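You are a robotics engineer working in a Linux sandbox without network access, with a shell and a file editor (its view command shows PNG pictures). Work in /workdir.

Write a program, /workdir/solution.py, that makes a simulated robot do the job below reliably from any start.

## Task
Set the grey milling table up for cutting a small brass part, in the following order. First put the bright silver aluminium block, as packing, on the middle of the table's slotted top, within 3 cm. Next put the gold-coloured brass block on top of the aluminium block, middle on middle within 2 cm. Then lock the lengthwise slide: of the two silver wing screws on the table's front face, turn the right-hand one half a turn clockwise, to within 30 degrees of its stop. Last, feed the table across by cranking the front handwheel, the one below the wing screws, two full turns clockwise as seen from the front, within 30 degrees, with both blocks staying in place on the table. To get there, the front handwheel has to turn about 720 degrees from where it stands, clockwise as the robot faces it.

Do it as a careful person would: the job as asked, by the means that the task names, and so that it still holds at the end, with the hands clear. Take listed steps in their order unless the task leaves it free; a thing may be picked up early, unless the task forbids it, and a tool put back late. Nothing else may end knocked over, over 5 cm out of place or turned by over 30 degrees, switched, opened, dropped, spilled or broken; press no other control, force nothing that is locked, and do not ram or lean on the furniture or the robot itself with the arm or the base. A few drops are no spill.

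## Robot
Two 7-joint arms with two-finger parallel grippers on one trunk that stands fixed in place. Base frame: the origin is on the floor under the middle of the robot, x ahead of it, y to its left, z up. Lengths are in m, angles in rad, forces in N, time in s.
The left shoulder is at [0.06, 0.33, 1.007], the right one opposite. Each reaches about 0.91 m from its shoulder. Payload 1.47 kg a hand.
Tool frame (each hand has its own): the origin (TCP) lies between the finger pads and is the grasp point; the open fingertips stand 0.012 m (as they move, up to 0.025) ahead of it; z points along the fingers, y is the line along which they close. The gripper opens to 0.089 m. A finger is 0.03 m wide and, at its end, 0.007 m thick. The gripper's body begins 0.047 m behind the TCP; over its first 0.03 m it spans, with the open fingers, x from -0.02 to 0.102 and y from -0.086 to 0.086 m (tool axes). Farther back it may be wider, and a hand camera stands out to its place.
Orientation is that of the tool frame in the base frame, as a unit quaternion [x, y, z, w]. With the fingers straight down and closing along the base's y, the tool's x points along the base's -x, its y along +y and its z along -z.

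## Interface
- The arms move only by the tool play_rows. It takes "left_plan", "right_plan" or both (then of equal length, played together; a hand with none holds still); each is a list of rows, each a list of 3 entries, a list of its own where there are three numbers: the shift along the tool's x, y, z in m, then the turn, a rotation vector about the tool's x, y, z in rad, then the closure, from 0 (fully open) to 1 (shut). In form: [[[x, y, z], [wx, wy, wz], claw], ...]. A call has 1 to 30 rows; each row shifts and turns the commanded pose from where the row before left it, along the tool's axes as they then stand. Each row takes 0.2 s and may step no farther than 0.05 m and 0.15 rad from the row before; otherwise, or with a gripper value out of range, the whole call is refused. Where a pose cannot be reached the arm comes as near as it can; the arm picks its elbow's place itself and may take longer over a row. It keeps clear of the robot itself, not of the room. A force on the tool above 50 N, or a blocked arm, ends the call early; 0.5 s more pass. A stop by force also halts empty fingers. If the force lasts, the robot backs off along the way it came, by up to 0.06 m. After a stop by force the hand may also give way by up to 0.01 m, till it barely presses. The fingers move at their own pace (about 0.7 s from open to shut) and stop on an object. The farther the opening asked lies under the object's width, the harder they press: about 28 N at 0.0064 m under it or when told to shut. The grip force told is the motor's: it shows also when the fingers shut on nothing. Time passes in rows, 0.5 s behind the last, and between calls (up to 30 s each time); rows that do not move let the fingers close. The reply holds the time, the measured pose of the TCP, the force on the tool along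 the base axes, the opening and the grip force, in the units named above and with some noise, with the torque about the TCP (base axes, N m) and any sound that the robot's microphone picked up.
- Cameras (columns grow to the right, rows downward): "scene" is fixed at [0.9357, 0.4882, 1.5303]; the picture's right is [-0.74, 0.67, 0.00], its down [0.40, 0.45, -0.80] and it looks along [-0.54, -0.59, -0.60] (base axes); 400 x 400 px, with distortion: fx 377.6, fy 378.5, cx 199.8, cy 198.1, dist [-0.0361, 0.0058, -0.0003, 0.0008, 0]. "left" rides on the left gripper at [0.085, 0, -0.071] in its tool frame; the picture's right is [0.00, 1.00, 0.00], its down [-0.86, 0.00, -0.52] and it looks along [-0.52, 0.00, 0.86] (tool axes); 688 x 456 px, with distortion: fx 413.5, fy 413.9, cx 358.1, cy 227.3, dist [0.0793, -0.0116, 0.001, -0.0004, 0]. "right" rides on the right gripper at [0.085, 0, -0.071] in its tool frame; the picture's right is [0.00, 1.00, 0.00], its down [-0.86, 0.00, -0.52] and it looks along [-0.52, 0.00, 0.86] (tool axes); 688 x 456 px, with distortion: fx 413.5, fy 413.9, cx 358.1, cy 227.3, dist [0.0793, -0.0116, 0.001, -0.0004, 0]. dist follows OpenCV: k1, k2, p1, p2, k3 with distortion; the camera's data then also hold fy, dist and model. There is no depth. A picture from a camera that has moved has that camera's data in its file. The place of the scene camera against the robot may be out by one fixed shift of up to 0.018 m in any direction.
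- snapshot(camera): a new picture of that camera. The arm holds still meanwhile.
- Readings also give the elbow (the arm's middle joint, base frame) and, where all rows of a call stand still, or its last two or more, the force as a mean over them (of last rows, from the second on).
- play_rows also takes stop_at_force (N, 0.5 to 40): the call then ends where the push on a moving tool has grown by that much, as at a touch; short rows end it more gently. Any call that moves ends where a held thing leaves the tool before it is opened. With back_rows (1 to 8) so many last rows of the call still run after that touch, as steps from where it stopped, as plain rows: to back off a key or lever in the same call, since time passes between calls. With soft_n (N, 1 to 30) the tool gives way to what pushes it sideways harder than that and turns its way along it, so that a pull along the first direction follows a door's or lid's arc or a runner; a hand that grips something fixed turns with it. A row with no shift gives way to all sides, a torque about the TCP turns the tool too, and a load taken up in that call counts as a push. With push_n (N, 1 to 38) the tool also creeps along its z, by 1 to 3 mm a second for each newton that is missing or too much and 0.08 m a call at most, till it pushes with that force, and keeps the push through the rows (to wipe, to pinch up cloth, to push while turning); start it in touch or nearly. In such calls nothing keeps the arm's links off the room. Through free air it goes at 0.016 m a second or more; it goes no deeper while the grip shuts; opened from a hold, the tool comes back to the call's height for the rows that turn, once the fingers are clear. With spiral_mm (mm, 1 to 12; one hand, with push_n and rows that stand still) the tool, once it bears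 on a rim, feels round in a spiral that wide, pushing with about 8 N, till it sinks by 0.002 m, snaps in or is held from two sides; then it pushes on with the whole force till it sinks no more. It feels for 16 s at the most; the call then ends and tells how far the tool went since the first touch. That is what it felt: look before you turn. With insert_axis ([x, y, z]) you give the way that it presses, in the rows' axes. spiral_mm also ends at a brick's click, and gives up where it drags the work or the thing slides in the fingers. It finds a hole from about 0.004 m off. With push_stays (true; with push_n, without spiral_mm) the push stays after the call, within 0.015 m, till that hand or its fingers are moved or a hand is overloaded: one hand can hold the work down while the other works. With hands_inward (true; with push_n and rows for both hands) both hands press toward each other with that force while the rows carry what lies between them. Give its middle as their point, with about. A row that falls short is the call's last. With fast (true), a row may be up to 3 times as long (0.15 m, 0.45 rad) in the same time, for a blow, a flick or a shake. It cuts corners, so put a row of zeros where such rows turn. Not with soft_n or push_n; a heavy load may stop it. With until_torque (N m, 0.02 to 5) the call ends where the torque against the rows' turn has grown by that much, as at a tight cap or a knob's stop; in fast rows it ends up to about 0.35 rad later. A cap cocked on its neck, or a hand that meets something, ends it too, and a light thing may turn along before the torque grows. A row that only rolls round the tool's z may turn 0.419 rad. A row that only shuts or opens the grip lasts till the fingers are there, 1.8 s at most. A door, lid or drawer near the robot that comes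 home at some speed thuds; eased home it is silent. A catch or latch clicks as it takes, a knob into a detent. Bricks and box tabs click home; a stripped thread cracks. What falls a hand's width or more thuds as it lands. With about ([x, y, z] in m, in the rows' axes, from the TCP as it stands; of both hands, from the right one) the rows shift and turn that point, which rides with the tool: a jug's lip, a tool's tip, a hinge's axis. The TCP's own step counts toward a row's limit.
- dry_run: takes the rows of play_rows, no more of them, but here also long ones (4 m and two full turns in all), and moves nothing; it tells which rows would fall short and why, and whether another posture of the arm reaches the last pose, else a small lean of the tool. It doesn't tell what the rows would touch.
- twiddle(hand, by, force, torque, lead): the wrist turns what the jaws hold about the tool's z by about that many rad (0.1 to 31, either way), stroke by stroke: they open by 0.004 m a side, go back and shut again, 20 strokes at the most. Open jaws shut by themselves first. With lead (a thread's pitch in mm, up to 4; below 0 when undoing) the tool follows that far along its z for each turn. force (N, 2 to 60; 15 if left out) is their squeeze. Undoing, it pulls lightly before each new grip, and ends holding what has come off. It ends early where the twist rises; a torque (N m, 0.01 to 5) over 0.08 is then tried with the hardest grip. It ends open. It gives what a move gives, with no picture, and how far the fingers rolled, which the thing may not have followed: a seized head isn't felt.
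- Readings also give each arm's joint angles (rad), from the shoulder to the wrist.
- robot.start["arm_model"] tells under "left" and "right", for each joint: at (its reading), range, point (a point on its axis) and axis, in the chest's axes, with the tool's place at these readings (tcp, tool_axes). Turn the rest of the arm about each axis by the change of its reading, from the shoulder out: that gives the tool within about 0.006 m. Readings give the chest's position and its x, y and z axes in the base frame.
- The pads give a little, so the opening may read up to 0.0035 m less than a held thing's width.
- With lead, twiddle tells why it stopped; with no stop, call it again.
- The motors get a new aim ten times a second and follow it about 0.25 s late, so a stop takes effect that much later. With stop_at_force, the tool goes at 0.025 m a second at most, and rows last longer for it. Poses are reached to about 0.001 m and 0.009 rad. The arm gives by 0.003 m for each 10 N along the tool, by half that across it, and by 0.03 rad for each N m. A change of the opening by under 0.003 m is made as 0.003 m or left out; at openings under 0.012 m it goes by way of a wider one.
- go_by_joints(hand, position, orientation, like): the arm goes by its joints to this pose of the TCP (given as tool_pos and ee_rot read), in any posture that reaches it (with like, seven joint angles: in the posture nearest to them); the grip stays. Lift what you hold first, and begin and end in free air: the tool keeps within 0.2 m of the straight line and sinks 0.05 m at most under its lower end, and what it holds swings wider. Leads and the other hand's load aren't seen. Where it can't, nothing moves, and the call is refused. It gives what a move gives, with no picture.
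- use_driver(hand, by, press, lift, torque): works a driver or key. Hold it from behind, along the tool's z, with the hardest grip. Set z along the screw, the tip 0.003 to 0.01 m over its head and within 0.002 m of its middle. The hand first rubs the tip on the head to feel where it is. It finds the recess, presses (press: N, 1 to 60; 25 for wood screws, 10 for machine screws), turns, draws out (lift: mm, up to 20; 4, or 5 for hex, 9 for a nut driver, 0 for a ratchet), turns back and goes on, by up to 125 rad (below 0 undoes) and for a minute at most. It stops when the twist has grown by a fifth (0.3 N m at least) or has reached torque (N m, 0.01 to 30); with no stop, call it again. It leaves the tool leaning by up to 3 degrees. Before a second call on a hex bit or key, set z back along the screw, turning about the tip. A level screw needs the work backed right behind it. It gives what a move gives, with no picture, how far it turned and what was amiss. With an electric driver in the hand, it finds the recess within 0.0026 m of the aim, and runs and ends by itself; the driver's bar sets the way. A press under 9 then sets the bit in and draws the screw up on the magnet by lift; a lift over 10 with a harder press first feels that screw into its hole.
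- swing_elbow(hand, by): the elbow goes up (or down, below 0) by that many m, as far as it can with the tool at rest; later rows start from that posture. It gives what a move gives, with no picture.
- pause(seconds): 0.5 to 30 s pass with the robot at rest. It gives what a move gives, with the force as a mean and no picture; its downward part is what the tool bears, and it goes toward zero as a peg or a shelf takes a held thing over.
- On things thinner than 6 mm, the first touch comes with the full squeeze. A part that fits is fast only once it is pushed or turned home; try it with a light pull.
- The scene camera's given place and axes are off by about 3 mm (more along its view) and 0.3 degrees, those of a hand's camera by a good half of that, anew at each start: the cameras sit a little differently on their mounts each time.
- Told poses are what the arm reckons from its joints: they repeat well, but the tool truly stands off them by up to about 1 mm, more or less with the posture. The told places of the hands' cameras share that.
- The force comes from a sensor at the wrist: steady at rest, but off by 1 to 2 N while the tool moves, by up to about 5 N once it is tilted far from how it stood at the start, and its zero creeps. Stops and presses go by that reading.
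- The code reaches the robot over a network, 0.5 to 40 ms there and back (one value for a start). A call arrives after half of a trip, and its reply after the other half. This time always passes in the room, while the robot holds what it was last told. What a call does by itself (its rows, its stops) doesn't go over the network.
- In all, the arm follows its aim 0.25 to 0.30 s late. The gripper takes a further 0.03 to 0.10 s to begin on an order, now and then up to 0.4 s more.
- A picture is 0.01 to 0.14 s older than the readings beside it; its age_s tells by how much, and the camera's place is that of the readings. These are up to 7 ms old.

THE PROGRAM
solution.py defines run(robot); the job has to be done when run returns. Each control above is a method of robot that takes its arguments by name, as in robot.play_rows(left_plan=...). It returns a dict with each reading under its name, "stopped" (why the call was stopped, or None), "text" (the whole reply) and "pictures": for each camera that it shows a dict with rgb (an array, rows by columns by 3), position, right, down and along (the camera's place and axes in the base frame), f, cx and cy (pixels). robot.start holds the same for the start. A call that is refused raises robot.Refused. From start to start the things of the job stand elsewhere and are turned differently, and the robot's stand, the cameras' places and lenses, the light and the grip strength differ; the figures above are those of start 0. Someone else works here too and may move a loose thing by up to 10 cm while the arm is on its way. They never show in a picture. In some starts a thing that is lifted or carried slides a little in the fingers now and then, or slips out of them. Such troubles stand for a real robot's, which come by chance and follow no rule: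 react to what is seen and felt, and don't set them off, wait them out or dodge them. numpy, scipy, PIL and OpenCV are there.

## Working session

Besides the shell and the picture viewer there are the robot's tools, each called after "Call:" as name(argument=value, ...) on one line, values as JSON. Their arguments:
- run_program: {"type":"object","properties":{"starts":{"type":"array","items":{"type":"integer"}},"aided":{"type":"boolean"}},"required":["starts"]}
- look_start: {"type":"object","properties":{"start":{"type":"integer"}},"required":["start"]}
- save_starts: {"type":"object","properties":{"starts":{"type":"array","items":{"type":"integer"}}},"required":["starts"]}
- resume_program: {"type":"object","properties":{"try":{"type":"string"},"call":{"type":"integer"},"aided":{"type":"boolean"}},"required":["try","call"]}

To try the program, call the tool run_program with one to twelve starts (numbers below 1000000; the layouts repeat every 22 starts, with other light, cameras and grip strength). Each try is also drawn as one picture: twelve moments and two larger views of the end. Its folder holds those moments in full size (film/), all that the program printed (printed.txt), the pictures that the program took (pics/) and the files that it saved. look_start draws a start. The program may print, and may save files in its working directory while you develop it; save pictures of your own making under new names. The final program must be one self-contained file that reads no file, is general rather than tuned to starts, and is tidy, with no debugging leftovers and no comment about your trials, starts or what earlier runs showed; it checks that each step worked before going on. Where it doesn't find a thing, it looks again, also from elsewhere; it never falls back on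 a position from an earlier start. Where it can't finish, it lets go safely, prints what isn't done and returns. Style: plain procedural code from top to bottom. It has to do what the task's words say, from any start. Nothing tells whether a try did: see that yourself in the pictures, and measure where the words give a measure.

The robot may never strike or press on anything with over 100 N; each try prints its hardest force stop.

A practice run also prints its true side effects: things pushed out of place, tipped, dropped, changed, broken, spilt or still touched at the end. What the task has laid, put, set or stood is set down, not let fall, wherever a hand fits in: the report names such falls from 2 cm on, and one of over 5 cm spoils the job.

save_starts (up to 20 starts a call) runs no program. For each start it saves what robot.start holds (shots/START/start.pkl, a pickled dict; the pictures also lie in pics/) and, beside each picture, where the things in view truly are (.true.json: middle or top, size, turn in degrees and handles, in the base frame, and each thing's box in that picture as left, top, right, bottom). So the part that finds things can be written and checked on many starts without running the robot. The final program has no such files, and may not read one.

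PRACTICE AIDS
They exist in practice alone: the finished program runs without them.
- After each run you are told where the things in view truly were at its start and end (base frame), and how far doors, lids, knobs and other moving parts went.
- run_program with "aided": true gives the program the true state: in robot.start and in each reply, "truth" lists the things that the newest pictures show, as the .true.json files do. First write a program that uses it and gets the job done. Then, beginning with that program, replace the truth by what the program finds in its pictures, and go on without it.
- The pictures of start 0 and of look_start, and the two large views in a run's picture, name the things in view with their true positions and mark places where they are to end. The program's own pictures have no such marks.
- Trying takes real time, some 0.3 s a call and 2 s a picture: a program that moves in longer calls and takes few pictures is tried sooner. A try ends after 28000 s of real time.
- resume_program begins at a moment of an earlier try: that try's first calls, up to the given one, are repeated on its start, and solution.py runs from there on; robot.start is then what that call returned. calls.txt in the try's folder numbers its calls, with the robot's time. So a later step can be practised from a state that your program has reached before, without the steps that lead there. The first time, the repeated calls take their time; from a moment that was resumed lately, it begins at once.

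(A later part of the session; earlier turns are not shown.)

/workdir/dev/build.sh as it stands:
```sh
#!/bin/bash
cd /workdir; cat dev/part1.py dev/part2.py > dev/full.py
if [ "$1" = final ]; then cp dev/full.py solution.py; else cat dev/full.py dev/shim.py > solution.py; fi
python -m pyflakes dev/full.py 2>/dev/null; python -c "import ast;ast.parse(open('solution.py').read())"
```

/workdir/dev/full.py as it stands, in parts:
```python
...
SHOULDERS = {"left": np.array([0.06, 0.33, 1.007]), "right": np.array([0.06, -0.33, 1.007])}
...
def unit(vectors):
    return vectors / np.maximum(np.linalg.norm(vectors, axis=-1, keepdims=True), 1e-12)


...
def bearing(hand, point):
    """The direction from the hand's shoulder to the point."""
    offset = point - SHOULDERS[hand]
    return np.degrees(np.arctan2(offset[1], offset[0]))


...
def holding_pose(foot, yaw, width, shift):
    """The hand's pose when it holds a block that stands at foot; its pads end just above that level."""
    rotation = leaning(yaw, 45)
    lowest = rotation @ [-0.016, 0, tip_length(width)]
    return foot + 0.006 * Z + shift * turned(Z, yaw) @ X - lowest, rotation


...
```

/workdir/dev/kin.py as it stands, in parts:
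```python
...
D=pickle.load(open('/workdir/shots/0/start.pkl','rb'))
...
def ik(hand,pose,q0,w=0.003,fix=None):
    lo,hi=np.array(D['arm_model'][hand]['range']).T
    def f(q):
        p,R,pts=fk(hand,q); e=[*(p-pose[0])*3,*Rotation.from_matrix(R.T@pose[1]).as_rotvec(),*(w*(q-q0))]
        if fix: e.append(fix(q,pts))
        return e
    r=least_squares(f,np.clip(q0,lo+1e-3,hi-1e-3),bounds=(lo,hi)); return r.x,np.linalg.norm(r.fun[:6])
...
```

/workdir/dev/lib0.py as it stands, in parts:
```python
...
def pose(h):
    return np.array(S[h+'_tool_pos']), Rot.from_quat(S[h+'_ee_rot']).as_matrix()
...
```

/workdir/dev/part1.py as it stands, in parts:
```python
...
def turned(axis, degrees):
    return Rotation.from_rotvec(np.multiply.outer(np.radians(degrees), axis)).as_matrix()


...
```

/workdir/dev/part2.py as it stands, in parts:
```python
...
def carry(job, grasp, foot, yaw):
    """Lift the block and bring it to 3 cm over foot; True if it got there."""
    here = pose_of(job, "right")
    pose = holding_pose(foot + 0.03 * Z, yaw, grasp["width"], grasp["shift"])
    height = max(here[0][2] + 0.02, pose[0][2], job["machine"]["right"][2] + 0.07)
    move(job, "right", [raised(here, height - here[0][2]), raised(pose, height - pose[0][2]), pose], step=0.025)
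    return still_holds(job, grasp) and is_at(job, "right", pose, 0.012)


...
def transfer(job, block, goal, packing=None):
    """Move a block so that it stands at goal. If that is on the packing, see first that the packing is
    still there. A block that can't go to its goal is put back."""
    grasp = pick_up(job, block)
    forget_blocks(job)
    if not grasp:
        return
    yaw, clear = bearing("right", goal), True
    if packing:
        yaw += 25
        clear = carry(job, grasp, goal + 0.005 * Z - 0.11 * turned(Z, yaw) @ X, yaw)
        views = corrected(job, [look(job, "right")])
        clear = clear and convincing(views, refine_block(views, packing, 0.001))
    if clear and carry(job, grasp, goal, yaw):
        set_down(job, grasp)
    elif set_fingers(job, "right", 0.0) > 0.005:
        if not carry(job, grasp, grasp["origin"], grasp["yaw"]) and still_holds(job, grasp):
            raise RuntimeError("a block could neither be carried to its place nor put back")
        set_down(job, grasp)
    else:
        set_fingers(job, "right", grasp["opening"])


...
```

```bash
cd /workdir && tail -40 runs/024_start1007/log.txt | cut -c1-420
```

```text
25 t46.2 r 2 p [0.547, -0.1007, 0.9132] F [-0.2, -0.3, 0.0] Tx 0.01 w 0.04 26.7 q [-1.1, 0.9, 1.5, 2.4, -1.9, 0.5, 1.1]  
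  > pick_up  {'yaw': '30.522', 'width': '0.04', 'shift': '0.0', 'opening': '0.062', 'origin': '[0.5515, -0.0977, 0.8786]'} (0.5s)
26 t50.9 r 20 p [0.7591, 0.0949, 1.0753] F [-0.3, 0.0, -2.1] Tx 0.0 w 0.04 26.9 q [0.0, 1.1, 1.2, 0.9, -1.3, 0.9, 0.4]  
27 t52.6 r 6 p [0.7588, 0.0945, 1.0533] F [-0.3, 0.2, -1.7] Tx -0.05 w 0.04 27.0 q [-0.0, 1.1, 1.3, 1.0, -1.3, 0.9, 0.5]  
28 t55.0 r 11 p [0.7597, 0.095, 1.0452] F [0.1, 0.4, 0.6] Tx -0.02 w 0.04 27.9 q [-0.0, 1.1, 1.2, 1.0, -1.3, 0.9, 0.5] stopped in row 10 (right hand): the force on the tool changed by as much as 
29 t56.2 r 2 p [0.7596, 0.095, 1.0451] F [-0.1, 0.1, 0.3] Tx -0.03 w 0.0616 0.1 q [-0.0, 1.1, 1.2, 1.0, -1.3, 0.9, 0.5]  
30 t57.2 r 2 p [0.7416, 0.0837, 1.0965] F [-0.3, 0.2, 0.3] Tx -0.05 w 0.0616 0.0 q [-0.1, 1.0, 1.3, 1.0, -1.3, 0.9, 0.5]  
31 t59.1 r 5 p [0.6348, 0.0838, 1.171] F [0.2, -0.2, 0.1] Tx 0.02 w 0.0884 0.2 q [-0.1, 0.6, 1.2, 1.3, -1.3, 1.2, 1.1]  
33 snap right  settled [0.1, 0.2, 0.0, 2.0] age 0.024
34 t62.1 r 6 p [0.6786, -0.0018, 1.1448] F [-0.8, 0.2, 0.3] Tx -0.06 w 0.0884 0.0 q [-0.6, 1.0, 1.7, 1.6, -1.1, 0.7, 0.2]  
36 snap right  settled [0.3, 0.5, 0.0, 2.4] age 0.019
  > fit_machine  [0.765, 0.0978, 1.0104, 0.0627, -0.0002, 0.0] [0.0011, 0.0006, 0.0029, 0.0013, -0.002, -0.0027] 0.8597 (0.1s)
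  > find_block ['brass'] None (0.4s)
  > find_block ['aluminium'] aluminium [0.764, 0.0983, 1.0254] yaw 31 h 0.03 sc 0.78 (0.6s)
37 t66.6 r 9 p [0.4709, -0.0881, 1.1009] F [-0.2, 0.1, 0.1] Tx -0.01 w 0.0884 0.1 q [-1.4, 0.6, 2.3, 2.2, -1.0, 1.2, 1.3]  
39 snap right  settled [0.0, 0.3, 0.0, 0.0] age 0.036
40 t69.7 r 7 p [0.4287, -0.1803, 1.0824] F [-0.2, 0.1, -0.4] Tx 0.01 w 0.0884 0.1 q [-1.7, 1.4, 2.3, 2.7, -1.4, 1.0, 0.7]  
42 snap right  settled [0.1, 0.3, 0.0, 4.9] age 0.02
  > find_block ['brass'] brass [0.5547, -0.0202, 0.8909] yaw 0 h 0.025 sc 0.75 (0.5s)
  > choose_grasp  {'yaw': '0.468', 'width': '0.025', 'shift': '0.0', 'opening': '0.047'} (0.1s)
43 t73.9 r 6 p [0.4953, -0.0218, 1.1709] F [-0.3, 0.1, 0.0] Tx -0.01 w 0.0468 0.1 q [-1.2, 0.4, 2.2, 1.9, -1.1, 1.2, 1.3]  
44 t75.5 r joints p [0.4955, -0.0208, 1.1698] want [0.4953, -0.0207, 1.1704] q [-1.1, 0.5, 2.2, 1.9, -1.1, 1.2, 1.3] 
45 t76.9 r joints p [0.4954, -0.0209, 0.9664] want [0.4953, -0.0207, 0.9664] q [-1.0, 0.3, 1.8, 2.3, -1.4, 0.8, 1.7] 
46 t77.7 r 1 p [0.4955, -0.0213, 0.9662] F [-0.5, 0.0, -0.3] Tx -0.01 w 0.0468 0.0 q [-1.0, 0.3, 1.8, 2.3, -1.4, 0.8, 1.7]  
48 snap right  settled [0.0, 0.2, 0.0, 6.8] age 0.031
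  > follow_block  brass [0.5543, -0.0206, 0.8909] yaw -0 h 0.025 sc 0.81 (0.3s)
  > choose_grasp  {'yaw': '-0.085', 'width': '0.025', 'shift': '0.0', 'opening': '0.047'} (0.1s)
49 t82.9 r 16 p [0.5479, -0.0199, 0.9133] F [-0.5, 0.3, -0.1] Tx -0.04 w 0.0468 0.1 q [-0.4, 0.4, 1.2, 2.2, -1.6, 0.8, 1.8]  
50 t84.2 r 2 p [0.5479, -0.02, 0.9134] F [-0.1, 0.0, 0.4] Tx 0.02 w 0.0248 26.9 q [-0.4, 0.4, 1.2, 2.2, -1.6, 0.8, 1.8]  
  > pick_up  {'yaw': '-0.085', 'width': '0.025', 'shift': '0.0', 'opening': '0.047', 'origin': '[0.5543, -0.0206, 0.8784]'} (0.5s)
51 t88.2 r 17 p [0.7, 0.0004, 1.1092] F [-0.1, -0.3, -2.8] Tx 0.0 w 0.0248 27.2 q [-0.5, 1.0, 1.6, 1.4, -1.0, 0.9, -0.1]  
53 snap right  settled [0.1, 1.5, 0.0, 3.5] age 0.02
  > refine aluminium [0.7646, 0.0979, 1.0254] yaw 32 h 0.03 sc 0.78 share 1.00
54 t91.1 r 7 p [0.7552, 0.0844, 1.1304] F [-0.1, -0.4, -2.7] Tx 0.0 w 0.0248 27.1 q [0.3, 1.1, 1.4, 0.4, -0.9, 1.2, -0.4]  ['right hand out of reach, approached as far as the arm can: row 6 (row 6: the arm is stretched; short by 0.009 m and 0.0 rad)']
55 t92.0 r 2 p [0.755, 0.0861, 1.1303] F [-0.3, 0.2, -2.6] Tx -0.04 w 0.0248 26.8 q [0.3, 1.1, 1.4, 0.4, -0.9, 1.2, -0.4]  
56 t92.9 r 20 p [0.754, 0.0863, 1.1325] F [-0.4, 0.0, -2.4] Tx -0.04 w 0.0248 26.8 q [0.2, 1.1, 1.3, 0.4, -0.9, 1.2, -0.4]  ['right hand out of reach, approached as far as the arm can: row 1 (row 1: the arm is stretched; short by 0.017 m and 0.0 rad)']
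57 t96.4 r 30 p [0.7541, 0.0858, 1.0813] F [-0.2, -0.3, -1.8] Tx -0.05 w 0.0248 26.6 q [-0.0, 1.1, 1.2, 0.8, -0.8, 0.9, -0.3] stopped in row 15 (right hand): the force on the tool changed by as much as 
58 t97.8 r 2 p [0.7541, 0.0861, 1.0814] F [-0.4, 0.1, 0.0] Tx -0.03 w 0.0888 0.0 q [-0.0, 1.1, 1.2, 0.8, -0.8, 0.9, -0.3]  
59 t99.1 r 3 p [0.7367, 0.059, 1.1129] F [-0.3, -0.1, -0.2] Tx 0.01 w 0.0888 0.0 q [-0.1, 1.0, 1.3, 1.0, -0.8, 0.9, -0.2]  
60 t101.5 r 6 p [0.7362, 0.0595, 1.1903] F [-0.2, 0.0, 0.0] Tx -0.02 w 0.0888 0.1 q [0.2, 1.0, 1.2, 0.4, -0.7, 1.2, -0.4]  ['right hand out of reach, approached as far as the arm can: row 5 (row 5: the arm is stretched; short by 0.006 m and 0.0 rad)']
```

```bash
cd /workdir && cat > dev/t30.py <<'EOF'
from kin import *
def margin(hand,pose,q0):
    # how much farther from the shoulder the pose could be
    d=pose[0]-SHOULDERS[hand]; d[2]=0; d=unit(d)
    q=np.array(q0,float); last=None
    for m in np.arange(-0.04,0.12,0.002):
        q,e=ik(hand,(pose[0]+m*d,pose[1]),q,0.0005)
        if e>1.5e-3: return last
        last=round(m*1e3)
    return last
for mid in ([.765,.097,1.012],[.765,.047,1.012],[.715,.097,1.012]):
    mid=np.array(mid); b=bearing('right',mid)
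    for dy in (0,10,25):
        out=[]
        for z in (0.03,0.06,0.065,0.085):
            out.append(margin('right',holding_pose(mid+z*Z,b+dy,0.025,0),[0,1.1,1.2,.9,-1.3,.9,.4]))
        print(mid,dy,out)
print(np.array(D['arm_model']['right']['range']))
EOF
cd dev && python t30.py
```

```text
[0.77 0.1  1.01] 0 [30, 20, 18, 10]
[0.77 0.1  1.01] 10 [28, 18, 16, 8]
[0.77 0.1  1.01] 25 [12, 2, 0, -8]
[0.77 0.05 1.01] 0 [56, 44, 44, 36]
[0.77 0.05 1.01] 10 [52, 42, 40, 32]
[0.77 0.05 1.01] 25 [38, 26, 24, 16]
[0.71 0.1  1.01] 0 [72, 62, 60, 52]
[0.71 0.1  1.01] 10 [70, 60, 58, 50]
[0.71 0.1  1.01] 25 [54, 44, 42, 34]
[[-3.05  3.05]
 [-2.02  2.06]
 [-3.05  3.05]
 [-0.05  3.16]
 [-3.05  3.05]
 [-1.66  3.11]
 [-3.05  3.05]]
```

```bash
cd /workdir && cat runs/023_start1013/calls.txt | awk '{printf "%s:%s:%s  ", $1,$2,substr($4,1,4)} END{print ""}'; cat runs/023_start1013/printed.txt; cat dev/inject.py; cat dev/sum.py
```

```text
1:5.8:play  2:11.6:play  3:14.1:play  4:15.2:paus  5:15.2:snap  6:20.2:play  7:21.3:paus  8:21.4:snap  9:23.3:play  10:24.4:paus  11:24.4:snap  12:27.2:play  13:28.3:paus  14:28.3:snap  15:30.3:play  16:31.4:paus  17:31.4:snap  18:34.6:play  19:39.0:go_b  20:40.5:go_b  21:41.2:play  22:42.3:paus  23:42.4:snap  24:46.7:play  25:48.1:play  26:52.6:play  27:54.4:play  28:56.8:play  29:57.9:play  30:59.0:play  31:61.4:play  32:62.5:paus  33:62.5:snap  34:64.4:play  35:65.5:paus  36:65.6:snap  37:69.1:play  38:70.2:paus  39:70.3:snap  40:72.2:play  41:73.4:paus  42:73.4:snap  43:76.0:play  44:77.5:go_b  45:78.9:go_b  46:79.6:play  47:80.7:paus  48:80.8:snap  49:83.0:play  50:83.8:go_b  51:85.0:go_b  52:85.8:play  53:86.9:paus  54:86.9:snap  55:89.1:play  56:89.9:go_b  57:91.1:go_b  58:91.9:play  59:93.0:paus  60:93.0:snap  61:96.0:play  62:97.1:paus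  63:97.1:snap  64:99.0:play  65:100.2:paus  66:100.2:snap  67:103.7:play  68:104.8:paus  69:104.8:snap  70:107.0:play  71:108.1:paus  72:108.1:snap  73:110.7:play  74:111.5:go_b  75:112.8:go_b  76:113.5:play  77:114.7:paus  78:114.7:snap  79:118.6:play  80:120.0:play  81:123.7:play  82:124.9:paus  83:124.9:snap  84:127.1:play  85:128.8:play  86:130.9:play  87:132.3:play  88:133.2:play  89:135.3:play  90:136.4:paus  91:136.4:snap  92:138.3:play  93:139.5:paus  94:139.5:snap  95:144.2:play  96:147.7:play  97:149.8:go_b  98:151.0:paus  99:151.0:snap  100:153.8:play  101:154.9:paus  102:154.9:snap  103:156.9:play  104:158.0:paus  105:158.0:snap  106:160.9:play  107:161.7:play  108:162.4:play  109:164.6:play  110:165.9:play  111:171.5:play  112:172.7:play  113:174.0:play  114:175.0:play  115:176.1:paus  116:176.1:snap  117:178.2:play  118:179.3:paus  119:179.3:snap  120:180.8:play  121:181.6:play  122:183.7:play  123:185.1:play  124:190.6:play  125:192.0:play  126:193.6:play  127:194.7:play  128:196.4:play  129:197.5:paus  130:197.6:snap  131:199.6:play  132:200.8:paus  133:200.8:snap  134:203.0:play  135:204.1:paus  136:204.1:snap  137:205.9:play  138:207.0:paus  139:207.0:snap  140:208.6:play  141:209.4:play  142:210.1:play  143:212.3:play  144:213.6:play  145:217.0:play  146:220.3:play  147:223.7:play  148:227.1:play  149:230.4:play  150:233.8:play  151:234.9:play  152:236.5:play  153:237.6:play  154:238.8:paus  155:238.8:snap  156:240.5:play  157:241.7:paus  158:241.7:snap  159:245.1:play  160:249.2:play  161:250.3:paus  162:250.3:snap  163:252.9:play  164:254.0:paus  165:254.0:snap  166:258.7:play  
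Blocks stacked: aluminium 1 mm off the table's middle, brass 1 mm off the aluminium's.
Right wing screw turned by 165 degrees.
Front wheel turned by 723 degrees.
Blocks stacked: aluminium 0 mm off the table's middle, brass 1 mm off the aluminium's.


# ---- injected faults (development only)
_SC=SCENARIOS
_state={}
_carry=carry; _set_down=set_down; _find=find_block; _transfer=transfer
def _drop(job):
    _log('  ** DROP at',pose_of(job,'right')[0]); set_fingers(job,'right',0.085); job['robot'].pause(seconds=1.0); set_fingers(job,'right',0.0)
def transfer(job,block,goal,packing=None):
    _state['name']=block['name']; k=block['name'][0]
    for s in list(_state['todo']):
        if s[0]==k and s[1]=='off':
            _state['todo'].remove(s); goal=goal+np.array(s[2]); _log('  ** OFF',s); break
        if s[0]==k and s[1]=='fake':
            _state['todo'].remove(s); block=dict(block,centre=block['centre']+np.array(s[2])); _log('  ** FAKE',s); break
        if s[0]==k and s[1]=='packing' and packing:
            _state['todo'].remove(s); packing=dict(packing,centre=packing['centre']+np.array(s[2])); _log('  ** PACKING',s); break
    return _transfer(job,block,goal,packing)
def carry(job,grasp,foot,yaw):
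    k=_state['name'][0]
    for s in list(_state['todo']):
        if s[0]==k and s[1]=='lift':
            _state['todo'].remove(s); move(job,'right',[raised(pose_of(job,'right'),s[2])],step=0.025); _drop(job); break
        if s[0]==k and s[1]=='way':
            _state['todo'].remove(s); here=pose_of(job,'right'); pose=holding_pose(foot+0.03*Z,yaw,grasp['width'],grasp['shift'])
            h=max(pose[0][2],job['machine']['right'][2]+0.07); up=raised(here,h-here[0][2])
            move(job,'right',[up,(up[0]+s[2]*(raised(pose,h-pose[0][2])[0]-up[0]),pose[1])],step=0.025); _drop(job); break
    return _carry(job,grasp,foot,yaw)
def lock_slide(job,v): pass
def feed_across(job): pass
_run2=run
def run(robot):
    key=json.dumps(np.round(robot.start['left_tool_pos'],3).tolist())
    _state['todo']=list(_SC.get(key,[])); _log('SCENARIO',key,_state['todo']); _run2(robot)
import json
_stack=stack_blocks
def stack_blocks(job,first_area):
    for s in list(_state['todo']):
        if s[1]=='pre':
            _state['todo'].remove(s); _log('  ** PRE',s); n={'a':'aluminium','b':'brass'}[s[0]]
            transfer(job,locate(job,n,'bench'),job['machine']['right'][:3]+np.array(s[2])); first_area='table'
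        if s[1]=='skew': _state['todo'].remove(s); SKEWS[:]=s[2]
    return _stack(job,first_area)
SKEWS=[0,14,-14,28,-28]
import sys,glob,re
for d in sorted(glob.glob(f'/workdir/runs/{sys.argv[1]}_*')):
    L=open(d+'/log.txt').read().split('\n'); o=[]
    for l in L:
        m=re.search(r'> (find_block|find_packing|follow_block|refine).*?(None|(brass|aluminium) \[.*sc (\S+)( TRUE e(\[.*?\]))?)',l)
        if m:
            e=max(map(abs,eval(m[6]))) if m[6] else 0
            o.append({'find_block':'F','find_packing':'P','follow_block':'H','refine':'R'}[m[1]]+('-' if m[2]=='None' else m[3][0]+m[4][1:]+(f'(!{e:.0f})' if e>4 else '')))
        m=re.search(r'> (wing|crank)_angle +(\S+) (\S+)',l)
        if m: o.append(f'{m[1][0]}{float(m[2]):.0f}/{float(m[3]):.2f}')
        m=re.search(r'> fit_machine.* (\S+) \(',l)
        if m and float(m[1])<0.8: o.append(f'fit{float(m[1]):.2f}')
        if 'REFUSED' in l or 'reach' in l: o.append('<'+l[:4]+'reach/refused>')
        m=re.match(r"(\d+) t.*\] (.*)\['(.*)'\]",l)
        if m and 'reach' not in l: o.append(f'<{m[1]} {m[3][:60]}>')
        m=re.match(r"(\d+) t.*q \[.*?\] (\w.*)",l)
        if m and 'changed by as much' not in l and 'the force on the tool c' not in l: o.append(f'<{m[1]} {m[2][:70]}>')
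    q6=[float(m[1].split(',')[5]) for l in L for m in [re.search(r' q \[(.*?)\]',l)] if m]
    print(d.split('/')[-1],'q6min',min(q6),*o)
```

```bash
cd /workdir && python - <<'EOF'
p='dev/part2.py'; s=open(p).read()
s=s.replace('''    height = max(here[0][2] + 0.02, pose[0][2], job["machine"]["right"][2] + 0.07)
''','''    height = max(grasp["pose"][0][2] + 0.02, here[0][2], pose[0][2], job["machine"]["right"][2] + 0.07)
''')
s=s.replace('''        yaw += 25
        clear = carry(job, grasp, goal + 0.005 * Z - 0.11 * turned(Z, yaw) @ X, yaw)
''','''        clear = carry(job, grasp, goal + 0.005 * Z - 0.11 * turned(Z, yaw + 25) @ X, yaw + 25)
''')
open(p,'w').write(s)
EOF
dev/build.sh; sed -n 120,600p dev/part1.py
```

```text
def make_view(hand, picture, readings):
    """A hand camera's picture with its calibration, its gradients and what the fingers leave free."""
    view = {key: np.array(picture[key], float) for key in ("position", "f", "fy", "cx", "cy", "dist")}
    view["axes"] = np.array([picture[key] for key in ("right", "down", "along")], float)
    view["hand"] = hand
    view["rgb"] = rgb = np.asarray(picture["rgb"], np.float32)
    smooth = cv2.GaussianBlur(rgb, (0, 0), 1.0)
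    view["gradient"] = [cv2.Sobel(smooth, cv2.CV_32F, 1 - k, k, scale=0.125) for k in (0, 1)]
    red, green = rgb[..., 0], np.ascontiguousarray(rgb[..., 1])
    view["light"] = green
    view["green"] = 400 * (green - red) / (green + red + 40)
    free = np.zeros(rgb.shape[:2], np.uint8)
    free[3:-3, 5:-3] = 1
    position, rotation = pose_in(readings, hand)
    for side, box in itertools.product((1, -1), finger_boxes(readings[hand + "_gripper_width"])):
        outline = project(view, position + (box_points(*box) * [1, side, 1]) @ rotation.T)
        cv2.fillConvexPoly(free, cv2.convexHull(np.round(outline).astype(np.int32)), 0)
    view["free"] = cv2.erode(free, np.ones((9, 9), np.uint8)).astype(np.float32)
    return view


def pose_in(readings, hand):
    return np.array(readings[hand + "_tool_pos"]), Rotation.from_quat(readings[hand + "_ee_rot"]).as_matrix()


def remounted(view, error):
    """The view with its camera shifted and turned on its mount."""
    return dict(view, position=view["position"] + error[:3] @ view["axes"],
                axes=Rotation.from_rotvec(error[3:]).as_matrix() @ view["axes"])


def project(view, points):
    local = (points - view["position"]) @ view["axes"].T
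    depth = np.maximum(local[..., 2], 0.005)
    x, y = local[..., 0] / depth, local[..., 1] / depth
    k1, k2, p1, p2, k3 = view["dist"]
    r2 = np.minimum(x * x + y * y, 2.0)
    radial = 1 + r2 * (k1 + r2 * (k2 + r2 * k3))
    u = x * radial + 2 * p1 * x * y + p2 * (r2 + 2 * x * x)
    v = y * radial + p1 * (r2 + 2 * y * y) + 2 * p2 * x * y
    return np.stack([view["f"] * u + view["cx"], view["fy"] * v + view["cy"]], -1)


def sample(image, pixels):
    count = pixels.size // 2
    grid = np.zeros((count // 1024 + 1, 1024, 2), np.float32)
    grid.reshape(-1, 2)[:count] = np.clip(pixels, -1e4, 1e4).reshape(-1, 2)
    values = cv2.remap(image, grid, None, cv2.INTER_LINEAR).reshape((-1,) + image.shape[2:])
    return values[:count].reshape(pixels.shape[:-1] + image.shape[2:])


def edge_support(view, starts, ends):
    """For straight edges in space: how clearly the picture shows each (0 to 1), and its visible
    length in pixels."""
    along = np.linspace(0.08, 0.92, 12)[:, None]
    pixels = project(view, starts[..., None, :] * (1 - along) + ends[..., None, :] * along)
    chord = pixels[..., -1, :] - pixels[..., 0, :]
    normal = unit(chord)[..., ::-1] * [1, -1]
    free = sample(view["free"], pixels)
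    across = sum(sample(view["gradient"][k], pixels) * normal[..., k, None, None] for k in (0, 1))
    across = (across * free[..., None]).reshape(across.shape[:-2] + (3, 4, 3)).sum(-2)
    contrast = np.linalg.norm(across, axis=-1) / 4
    count = np.maximum(free.sum(-1), 1)
    return (contrast / (contrast + 5)).sum(-1) * 4 / count, np.linalg.norm(chord, axis=-1) * free.mean(-1)


def mean_support(parts):
    """The length-weighted mean over (support, length) pairs; edges lie along the last axis."""
    support, length = (np.concatenate(column, -1) for column in zip(*parts))
    return (support * length).sum(-1) / (length.sum(-1) + 10)


# ---------------------------------------------------------------- finding the machine

def guess_machine(views):
    """Slide the pattern of red slots and green plate over the pictures; the best place."""
    cell = 0.004
    grid = level_grid(np.arange(0.30, 1.05, cell), np.arange(-0.60, 0.60, cell))
    stencil = level_grid(np.arange(-55, 56) * cell, np.arange(-65, 66) * cell)
    patterns = {}
    for yaw in range(-30, 31, 3):
        local = stencil @ turned(Z, yaw)
        x, y = np.abs(local[..., 0]), np.abs(local[..., 1])
        in_slot = np.min([np.abs(local[..., 0] - slot) for slot in SLOTS], 0) < SLOT_HALF
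        red = (x < 0.075) & (y < 0.21) & (in_slot | (y > LAND_END))
        plate = np.max(np.abs(local - PLATE)[..., :2] - PLATE_HALF[:2], -1)
        patterns[yaw] = [(inner / inner.sum() - (outer & ~inner) / (outer & ~inner).sum()).astype(np.float32)
                         for inner, outer in ((red, (x < 0.085) & (y < 0.225)), (plate < 0, plate < 0.025))]
    best = (-np.inf, None)
    for height in np.arange(0.94, 1.09, 0.008):
        maps = []
        for drop, sign, threshold in ((0.0, -1, 80), (PLATE[2] + 0.01, 1, 25)):
            pixels = [project(view, grid + (height + drop) * Z) for view in views]
            free = [sample(view["free"], uv) for view, uv in zip(views, pixels)]
            hits = [(sign * sample(view["green"], uv) > threshold) * ok for view, uv, ok in zip(views, pixels, free)]
            maps.append((sum(hits) / np.maximum(sum(free), 1)).astype(np.float32))
        for yaw, pattern in patterns.items():
            red, green = (cv2.filter2D(image, -1, kernel, borderType=cv2.BORDER_CONSTANT)
                          for image, kernel in zip(maps, pattern))
            score = red + 0.5 * green
            place = np.unravel_index(np.argmax(score), score.shape)
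            if score[place] > best[0]:
                best = (score[place], np.array([*grid[place][:2], height, yaw, 0.0, 0.0]))
    return best[1]


def table_edges():
    """Points on the edges of the table's light top: place, direction and the way to the light side."""
    lines = [([FRONT, -0.2, 0], [FRONT, 0.2, 0], X)]
    for slot, side in itertools.product(SLOTS, (1, -1)):
        lines.append(([slot + side * SLOT_HALF, -0.17, 0], [slot + side * SLOT_HALF, 0.17, 0], side * X))
    for slot, side in itertools.product(SLOTS[:2], (1, -1)):
        lines.append(([slot + 0.01, side * LAND_END, 0], [slot + 0.041, side * LAND_END, 0], -side * Y))
    for end in POCKET_ENDS:
        lines.append(([-0.065, end, 0], [0.065, end, 0], np.sign(end) * Y))
    return np.array([(point, unit(np.subtract(b, a)), inward) for a, b, inward in lines
                     for point in np.linspace(a, b, 8 + int(80 * np.linalg.norm(np.subtract(b, a))))])


def plate_edges(eye):
    """Like table_edges, for the outline of the green plate as seen from eye (machine's frame)."""
    points = []
    for along, one, other in ((X, Y, Z), (Y, Z, X), (Z, X, Y)):
        for a, b in itertools.product((one, -one), (other, -other)):
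            middle = PLATE + (a + b) * (PLATE_HALF - PLATE_ROUNDING)
            if ((eye - middle) @ a > 0) != ((eye - middle) @ b > 0):
                outward = unit(np.cross(along, eye - middle))
                outward *= np.sign(outward @ (a + b))
                half = 0.9 * (PLATE_HALF @ along - PLATE_ROUNDING)
                points += [(middle + PLATE_ROUNDING * outward + along * t, along, -outward)
                           for t in np.linspace(-half, half, 6 + int(half / 0.002))]
    return np.array(points)


def match_edges(view, channel, edges, place, reach):
    """Look for each edge point within reach pixels across its edge: points found, pixels, normals."""
    points, along, inward = edges[:, 0], edges[:, 1], edges[:, 2]
    pixels = project(view, place(points))
    tangent = unit(project(view, place(points + 0.001 * along)) - pixels)
    normal = tangent[:, ::-1] * [1, -1]
    normal *= np.sign(np.sum(normal * (project(view, place(points + 0.001 * inward)) - pixels), 1))[:, None]
    steps = np.arange(-reach - 3, reach + 3.1, 0.5)
    lines = pixels[:, None] + steps[:, None] * normal[:, None]
    profile = sum(sample(view[channel], lines + t * tangent[:, None]) for t in (-1.5, 0, 1.5)) / 3
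    slope = 2 * gaussian_filter1d(profile, 1.6, axis=1, order=1)
    peak = 6 + np.argmax(slope[:, 6:-6], axis=1)
    before, top, after = (slope[np.arange(len(peak)), peak + k] for k in (-1, 0, 1))
    offset = steps[peak] + 0.25 * (before - after) / np.minimum(before - 2 * top + after, -1e-6)
    free = sample(view["free"], lines).min(1) > 0.99
    good = free & (top > 5) & (top > before) & (top >= after)
    return points[good], (pixels + offset[:, None] * normal)[good], normal[good], free.sum()


def fit_machine(views, machine, mount, slack):
    """Fit the machine's edges to one camera's views, together with that camera's error on its mount,
    which may change by about slack. Returns both, and the share of the edges that were found in place."""
    def misses(values, matches):
        return np.concatenate([np.sum((project(remounted(view, values[6:]), place(values, points)) - pixels)
                                      * normals, 1) for view, place, points, pixels, normals, _ in matches])

    spread = np.array([0.05, 0.05, 0.02, 10, 0.01, 0.01] + [slack] * 3 + [2 * slack] * 3)
    values = prior = np.concatenate([machine, mount])
    for reach in (12, 7, 4, 2):
        matches = []
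        for view in views:
            eye = (view["position"] - on_foot(values, np.zeros(3))) @ turned(Z, values[3])
            parts = [("green", plate_edges(eye), on_foot)] + [("light", table_edges(), on_table)] * int(eye[2] > 0.06)
            for channel, edges, place in parts:
                matches.append((view, place) + match_edges(remounted(view, values[6:]), channel, edges,
                                                           lambda points: place(values, points), reach))
        values = least_squares(lambda v: np.concatenate([misses(v, matches), (v - prior) / spread]), values,
                               loss="soft_l1", f_scale=0.7, x_scale=spread, max_nfev=15).x
    share = np.sum(np.abs(misses(values, matches)) < 1.2) / max(sum(match[-1] for match in matches), 200)
    return values[:6], values[6:], share


def best_angle(angles, scores):
    """The middle of the highest peak of scores that go all the way round, and its height."""
    scores = gaussian_filter1d(scores, 3, mode="wrap")
    best = np.argmax(scores)
    return angles[best], scores[best]


def wing_angle(views, machine):
    """The angle of the right screw's wings (as in spoke, up to half turns) and how well it shows."""
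    angles = np.arange(0, 180, 1.5)
    parts = []
    for view, half_turn in itertools.product(views, (0, 180)):
        outline = on_saddle(machine, SCREW + WING[:, :1] * X + WING[:, 1:] * spoke(angles + half_turn)[:, None])
        faces = [outline + shift * spoke(angles + 90)[:, None] for shift in (-0.001, 0.001)]
        trials = [edge_support(view, face[:, :-1], face[:, 1:]) for face in faces]
        parts.append((np.maximum(trials[0][0], trials[1][0]), trials[0][1]))
    return best_angle(angles, mean_support(parts))


def crank_angle(views, machine):
    """The angle of the crank's grip, a bright round bar, about the wheel's axis and how well it shows."""
    angles = np.arange(0, 360, 1.0)
    middles = on_foot(machine, CRANK + CRANK_RADIUS * spoke(angles))
    along = turned(Z, machine[3]) @ X
    across = np.linspace(-1.6, 1.6, 25)
    bar = np.sqrt(np.maximum(1 - across ** 2, 0))
    bar = unit(bar - bar.mean())
    scores = []
    for view in views:
        aside = unit(np.cross(along, view["position"] - middles))
        pixels = project(view, middles[:, None, None] + np.linspace(-0.017, 0.023, 11)[:, None, None] * along
                         + GRIP_RADIUS * across[:, None] * aside[:, None, None])
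        rows = np.log(sample(view["light"], pixels) + 10)
        rows -= rows.mean(-1, keepdims=True)
        likeness = rows @ bar / (np.linalg.norm(rows, axis=-1) + 0.3)
        scores.append((likeness * sample(view["free"], pixels).min(-1)).mean(-1))
    return best_angle(angles, np.mean(scores, 0))


# ---------------------------------------------------------------- finding the blocks

CORNERS = box_points([-0.5] * 3, [0.5] * 3)
EDGES = np.array([(a, b) for a, b in itertools.combinations(CORNERS, 2) if np.sum(a != b) == 1])


def block_support(views, centres, yaws, size):
    """How well the pictures show the edges of an upright box, for many places and yaws at once."""
    rotations = turned(Z, yaws)
    ends = centres[:, None, None] + np.einsum("nij,ekj->neki", rotations, EDGES * size)
    parts = []
    for view in views:
        eyes = np.einsum("nji,nj->ni", rotations, view["position"] - centres)
        faces = EDGES.sum(1)
        in_sight = np.any(faces * eyes[:, None] > size / 2 + 0.004, axis=-1)
        support, length = edge_support(view, ends[:, :, 0], ends[:, :, 1])
        parts.append((support, length * in_sight))
    return mean_support(parts)


def refine_block(views, block, stride=0.003):
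    """Shift and turn a block until its edges fit the pictures best."""
    centre, yaw = block["centre"], block["yaw"]
    moves = box_points([-1] * 3, [1] * 3, 3)
    for step in stride * np.array([1, 1, 0.5, 0.5, 0.25, 0.12]):
        centres, yaws = centre + step * moves * [1, 1, 0], yaw + 1200 * step * moves[:, 2]
        scores = block_support(views, centres, yaws, block["size"])
        centre, yaw = centres[np.argmax(scores)], yaws[np.argmax(scores)]
    return dict(block, centre=centre, yaw=yaw, score=scores.max())


def has_colour(name, rgb):
    """Whether pixels can belong to the block. A highlight is so bright that it loses its colour."""
    red, green, blue = np.moveaxis((rgb + 5) / (rgb + 5).sum(-1, keepdims=True), -1, 0)
    if name == "brass":
        fits = (green - blue > 0.06) & (-0.02 < red - green) & (red - green < 0.75 * (green - blue))
    else:
        fits = (np.abs(green - blue) < 0.05) & (np.abs(red - green) < 0.045)
    return (fits & (rgb[..., 1] > 65)) | (rgb[..., 1] > 240)


def colour_share(views, block):
    """How much of the block's top shows in its colour, in the view that shows the least."""
    points = block_points(block, box_points([-0.44, -0.44, 0.5], [0.44, 0.44, 0.5], 7))[None]
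    return min(np.mean(has_colour(block["name"], sample(view["rgb"], project(view, points)))
                       * sample(view["free"], project(view, points))) for view in views)


def block_points(block, fractions):
    return block["centre"] + (fractions * block["size"]) @ turned(Z, block["yaw"]).T


def without(views, block):
    """The views with what this block hides left out."""
    masked = [dict(view, free=view["free"].copy()) for view in views]
    for view in masked:
        outline = project(view, block_points(block, 1.1 * CORNERS))
        cv2.fillConvexPoly(view["free"], cv2.convexHull(np.round(outline).astype(np.int32)), 0)
    return masked


def level_under(machine, points):
    """The height, in the machine's frame, of what would bear a block at these points."""
    local = ((points - machine[:3]) @ turned(Z, machine[3]))[..., :2]
    on = [np.all((local > low[:2]) & (local < high[:2]), -1) for low, high in (SOLIDS[0], SOLIDS[-1])]
    return np.select(on, [0.0, BOARD_TOP], BENCH_TOP)


def rectangle_candidates(views, name, middle, reach, size, allowed):
    """Places and yaws within reach of middle where a block's top of this size shows at that height."""
    cell = 0.0015
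    span = np.arange(-reach - 0.04, reach + 0.04, cell)
    plane = level_grid(span, span)
    pixels = [project(view, middle + plane) for view in views]
    images = [sample(view["rgb"], uv) for view, uv in zip(views, pixels)]
    masks = [sample(view["free"], uv) for view, uv in zip(views, pixels)]
    coloured = np.min([cv2.blur(mask * has_colour(name, image), (11, 11)) for image, mask in zip(images, masks)], 0)
    within = ((np.linalg.norm(plane, axis=-1) < reach) & allowed(middle + plane) & (coloured > 0.6)).astype(np.float32)
    if not within.any():
        return []
    found = []
    for yaw in range(0, 90, 5):
        offsets = plane @ turned(Z, yaw).T
        cells = (offsets[..., 1::-1] - span[0]) / cell
        aligned = [(sample(image, cells), sample(mask, cells)) for image, mask in zip(images, masks)]
        slopes = [[cv2.Sobel(image, cv2.CV_32F, k, 1 - k, scale=0.125) * mask[..., None] for k in (0, 1)]
                  for image, mask in aligned]
        for quarter, sides in ((0, size[:2]), (90, size[1::-1])):
            score = sample(within, cells)
            for axis in (0, 1):
                window = np.roll([1, int(0.85 * sides[1 - axis] / cell)], 1 - axis).tolist()
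                contrast = [np.sqrt(cv2.blur(slope[axis], window) ** 2 @ np.ones(3, np.float32)) for slope in slopes]
                line = np.mean([cv2.dilate(c / (c + 5), np.ones((2, 2))) for c in contrast], 0) + 0.05
                shift = int(round(sides[axis] / 2 / cell))
                score = score * np.roll(line, shift, axis) * np.roll(line, -shift, axis)
            peaks = np.argwhere((score == cv2.dilate(score, np.ones((9, 9)))) & (score > 0.004))
            found += [(score[i, j], middle + offsets[i, j], yaw + quarter) for i, j in peaks]
    chosen = []
    for _, point, yaw in sorted(found, key=lambda candidate: -candidate[0])[:400]:
        if all(np.linalg.norm(point - p) > 0.008 or abs(wrapped(yaw - y, 180)) > 15 for p, y in chosen):
            chosen.append((point, yaw))
    return chosen[:12]


def follow_block(views, block):
    """A block that was seen before, from a new view; None if it is no longer at about that place."""
    trials = []
    for reach in (0.005, 0.02):
        shifts = reach * box_points([-1] * 3, [1] * 3, 17)
        centres, yaws = block["centre"] + shifts * [1, 1, 0], block["yaw"] + 1000 * shifts[:, 2]
        best = np.argmax(block_support(views, centres, yaws, block["size"]))
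        trials.append(refine_block(views, dict(block, centre=centres[best], yaw=yaws[best]), reach / 10))
    seen = max(trials, key=lambda trial: trial["score"])
    return seen if convincing(views, seen) and seen["score"] > 0.85 * block["score"] else None


def ways_to_lie(name):
    """A block's sizes when it lies flat, on its side and on end."""
    return [np.array(BLOCKS[name])[order] for order in ([0, 1, 2], [0, 2, 1], [1, 2, 0])]


def convincing(views, block):
    return block["score"] > LIKELY and colour_share(views, block) > 0.72


def find_block(views, machine, name, middle, reach, rests):
    """The block that fits best within reach of middle, or None. rests lists what may bear it, as
    pairs of a surface's level and the height of the packing on that surface."""
    best = None
    for size, (level, packing) in itertools.product(ways_to_lie(name), rests):
        top = np.append(middle[:2], machine[2] + level + packing + size[2])
        for point, yaw in rectangle_candidates(views, name, top, reach, size,
                                               lambda points: level_under(machine, points) == level):
            block = refine_block(views, {"name": name, "centre": point - size[2] / 2 * Z, "yaw": yaw, "size": size})
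            if (not best or block["score"] > best["score"]) and convincing(views, block):
                best = block
        if best and best["score"] > CERTAIN:
            break
    return best


def find_packing(views, brass, height):
    """The aluminium block of this height under the brass one, or None."""
    views = without(views, brass)
    size = min(ways_to_lie("aluminium"), key=lambda sizes: abs(sizes[2] - height))
    shifts = np.arange(-0.024, 0.025, 0.002)
    middle = brass["centre"] - (brass["size"][2] + size[2]) / 2 * Z
    centres = middle + np.array(list(itertools.product(shifts, shifts, [0.0])))
    blocks = []
    for yaw in np.arange(0.0, 180.0, 6.0):
        scores = block_support(views, centres, np.full(len(centres), yaw), size)
        guess = {"name": "aluminium", "centre": centres[np.argmax(scores)], "yaw": yaw, "size": size}
        blocks.append(refine_block(views, guess, 0.0015))
    best = max(blocks, key=lambda block: block["score"])
    return best if best["score"] > LIKELY else None
```

Call:
run_program(starts=[1007,1013,1017])

```text
start 1007: the program ran to its end; ended at 221 s after 134 calls; force stops 0; side effects: none; picture: runs/025_start1007/film.png
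truly, at the start (base frame, m): aluminium block middle [0.551, -0.098, 0.895], turned -60.0 degrees; slotted table top top [0.765, 0.097, 1.012], turned -90.0 degrees; brass block middle [0.554, -0.021, 0.892], turned -90.0 degrees; right wing screw middle [0.664, 0.059, 0.981], turned to 0.0 degrees (shut 0.0, open 180.0); front handwheel middle [0.597, 0.111, 0.946], turned to -0.1 degrees (shut 0.0, open 360.0); steel bush middle [0.56, -0.21, 0.895], turned -90.0 degrees; front handwheel grip middle [0.554, 0.142, 0.934], turned to 0.0 degrees (shut 0.0, open 360.0); left wing screw middle [0.664, 0.15, 0.981], turned to 0.0 degrees (shut 0.0, open 180.0)
truly, at the end (base frame, m): aluminium block middle [0.769, 0.097, 1.027], turned -59.0 degrees; slotted table top top [0.771, 0.097, 1.012], turned -90.0 degrees; brass block middle [0.769, 0.097, 1.055], turned -59.0 degrees; right wing screw middle [0.67, 0.059, 0.981], turned to 163.8 degrees (shut 0.0, open 180.0); front handwheel middle [0.597, 0.111, 0.946], turned to 721.1 degrees (shut 0.0, open 360.0); small engine muffler middle [0.565, -0.432, 0.903], turned -118.0 degrees; flange nut middle [0.589, 0.5, 0.89], turned 77.0 degrees; short clamp bolt middle [0.593, 0.516, 0.891], turned 77.0 degrees; short bolt's clamp plate middle [0.61, 0.531, 0.892], slid to 0.011 (shut 0.0, open 0.066); digital caliper middle [0.611, 0.453, 0.884], turned -156.0 degrees; front handwheel grip middle [0.554, 0.142, 0.935], turned to 720.9 degrees (shut 0.0, open 360.0); flange nut middle [0.67, 0.398, 0.895], turned -70.0 degrees; long bolt's clamp plate middle [0.679, 0.401, 0.897], slid to 0.0327 (shut 0.0, open 0.076)
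truly, parts that move: right wing screw turns from 0 (shut) to 180 (open) degrees: 0 at the start, 0 to 163.8 on the way, 163.8 at the end; front handwheel turns from 0 (shut) to 360 (open) degrees: -0.1 at the start, -0.1 to 721.1 on the way, 721.1 at the end; front handwheel grip turns from 0 (shut) to 360 (open) degrees: 0 at the start, -0.3 to 720.9 on the way, 720.9 at the end; left wing screw turns from 0 (shut) to 180 (open) degrees: 0 at the start, 0 to 0 on the way, 0 at the end; short bolt's clamp plate slides from 0 (shut) to 66 (open) mm: 11 at the start, 11 to 11 on the way, 11 at the end; long bolt's clamp plate slides from 0 (shut) to 76 (open) mm: 31.5 at the start, 31.5 to 32.7 on the way, 32.7 at the end; end handwheel turns from 0 (shut) to 360 (open) degrees: 0 at the start, 0 to 0.1 on the way, 0.1 at the end; slotted table slides from -95 (shut) to 115 (open) mm: -0 at the start, -0 to -0 on the way, -0 at the end
Blocks stacked: aluminium 1 mm off the table's middle, brass 2 mm off the aluminium's.
Right wing screw turned by 164 degrees.
Front wheel turned by 721 degrees.
Blocks stacked: aluminium 1 mm off the table's middle, brass 2 mm off the aluminium's.

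start 1013: the program ran to its end; ended at 228 s after 133 calls; force stops 0; side effects: none; picture: runs/025_start1013/film.png
truly, at the start (base frame, m): aluminium block middle [0.512, -0.165, 0.895], turned 113.0 degrees; slotted table top top [0.715, 0.047, 1.012], turned -90.0 degrees; brass block middle [0.494, -0.051, 0.892], turned -90.0 degrees; right wing screw middle [0.614, 0.009, 0.981], turned to 0.0 degrees (shut 0.0, open 180.0); front handwheel middle [0.547, 0.061, 0.946], turned to -0.1 degrees (shut 0.0, open 360.0); front handwheel grip middle [0.504, 0.092, 0.934], turned to 0.0 degrees (shut 0.0, open 360.0); left wing screw middle [0.614, 0.1, 0.981], turned to 0.0 degrees (shut 0.0, open 180.0); slotted table middle [0.715, 0.039, 0.995], slid to -0.0 (shut -0.095, open 0.115); saddle middle [0.714, 0.056, 0.966], slid to -0.0 (shut -0.025, open 0.075)
truly, at the end (base frame, m): aluminium block middle [0.719, 0.047, 1.027], turned 120.0 degrees; slotted table top top [0.72, 0.047, 1.012], turned -90.0 degrees; brass block middle [0.72, 0.049, 1.055], turned -60.0 degrees; right wing screw middle [0.619, 0.01, 0.981], turned to 164.3 degrees (shut 0.0, open 180.0); front handwheel middle [0.547, 0.062, 0.946], turned to 724.7 degrees (shut 0.0, open 360.0); small engine muffler middle [0.515, -0.482, 0.903], turned -118.0 degrees; flange nut middle [0.539, 0.45, 0.89], turned 77.0 degrees; short clamp bolt middle [0.542, 0.466, 0.891], turned 77.0 degrees; short bolt's clamp plate middle [0.56, 0.482, 0.892], slid to 0.011 (shut 0.0, open 0.066); digital caliper middle [0.561, 0.403, 0.884], turned -156.0 degrees; steel bush middle [0.51, -0.26, 0.895], turned -90.0 degrees; caliper slider middle [0.636, 0.425, 0.889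], slid to 0.0 (shut 0.0, open 0.15); large brass washer middle [0.621, 0.544, 0.881], turned -90.0 degrees; small plastic bag middle [0.606, 0.591, 0.883]
truly, parts that move: right wing screw turns from 0 (shut) to 180 (open) degrees: 0 at the start, 0 to 164.3 on the way, 164.3 at the end; front handwheel turns from 0 (shut) to 360 (open) degrees: -0.1 at the start, -0.1 to 724.7 on the way, 724.7 at the end; front handwheel grip turns from 0 (shut) to 360 (open) degrees: 0 at the start, -1.5 to 720.5 on the way, 720.5 at the end; left wing screw turns from 0 (shut) to 180 (open) degrees: 0 at the start, 0 to 0 on the way, 0 at the end; slotted table slides from -95 (shut) to 115 (open) mm: -0 at the start, -0 to -0 on the way, -0 at the end; saddle slides from -25 (shut) to 75 (open) mm: -0 at the start, -0 to 6 on the way, 6 at the end; short bolt's clamp plate slides from 0 (shut) to 66 (open) mm: 11 at the start, 11 to 11 on the way, 11 at the end; caliper zero key slides from 0 (shut) to 1 (open) mm: -0 at the start, -0 to -0 on the way, -0 at the end
Blocks stacked: aluminium 2 mm off the table's middle, brass 2 mm off the aluminium's.
Right wing screw turned by 165 degrees.
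Front wheel turned by 725 degrees.
Blocks stacked: aluminium 2 mm off the table's middle, brass 2 mm off the aluminium's.

start 1017: the program ran to its end; ended at 226 s after 135 calls; force stops 0; side effects: none; picture: runs/025_start1017/film.png
truly, at the start (base frame, m): aluminium block middle [0.56, -0.15, 0.895], turned -90.0 degrees; slotted table top top [0.765, 0.047, 1.012], turned -90.0 degrees; brass block middle [0.577, -0.04, 0.892], turned -90.0 degrees; right wing screw middle [0.664, 0.009, 0.981], turned to 0.0 degrees (shut 0.0, open 180.0); front handwheel middle [0.597, 0.061, 0.946], turned to -0.1 degrees (shut 0.0, open 360.0); front handwheel grip middle [0.554, 0.092, 0.934], turned to 0.0 degrees (shut 0.0, open 360.0); steel bush middle [0.56, -0.26, 0.895], turned -90.0 degrees; left wing screw middle [0.664, 0.1, 0.981], turned to 0.0 degrees (shut 0.0, open 180.0)
truly, at the end (base frame, m): aluminium block middle [0.769, 0.047, 1.027], turned -62.0 degrees; slotted table top top [0.77, 0.047, 1.012], turned -90.0 degrees; brass block middle [0.77, 0.049, 1.055], turned -62.0 degrees; right wing screw middle [0.669, 0.01, 0.981], turned to 165.0 degrees (shut 0.0, open 180.0); front handwheel middle [0.597, 0.062, 0.946], turned to 721.5 degrees (shut 0.0, open 360.0); small engine muffler middle [0.565, -0.482, 0.903], turned -118.0 degrees; flange nut middle [0.589, 0.45, 0.89], turned 77.0 degrees; short clamp bolt middle [0.593, 0.466, 0.891], turned 77.0 degrees; short bolt's clamp plate middle [0.61, 0.481, 0.892], slid to 0.011 (shut 0.0, open 0.066); steel bush middle [0.56, -0.26, 0.895], turned -90.0 degrees; digital caliper middle [0.611, 0.403, 0.884], turned -156.0 degrees
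truly, parts that move: right wing screw turns from 0 (shut) to 180 (open) degrees: 0 at the start, 0 to 165 on the way, 165 at the end; front handwheel turns from 0 (shut) to 360 (open) degrees: -0.1 at the start, -0.1 to 721.5 on the way, 721.5 at the end; front handwheel grip turns from 0 (shut) to 360 (open) degrees: 0 at the start, 0 to 722.6 on the way, 722.6 at the end; left wing screw turns from 0 (shut) to 180 (open) degrees: 0 at the start, 0 to 0 on the way, 0 at the end; short bolt's clamp plate slides from 0 (shut) to 66 (open) mm: 11 at the start, 11 to 11 on the way, 11 at the end; end handwheel turns from 0 (shut) to 360 (open) degrees: 0 at the start, 0 to 0.1 on the way, 0.1 at the end; slotted table slides from -95 (shut) to 115 (open) mm: -0 at the start, -0 to -0 on the way, -0 at the end; saddle slides from -25 (shut) to 75 (open) mm: -0 at the start, -0 to 6 on the way, 6 at the end
Blocks stacked: aluminium 1 mm off the table's middle, brass 1 mm off the aluminium's.
Right wing screw turned by 165 degrees.
Front wheel turned by 722 degrees.
Blocks stacked: aluminium 1 mm off the table's middle, brass 2 mm off the aluminium's.
```

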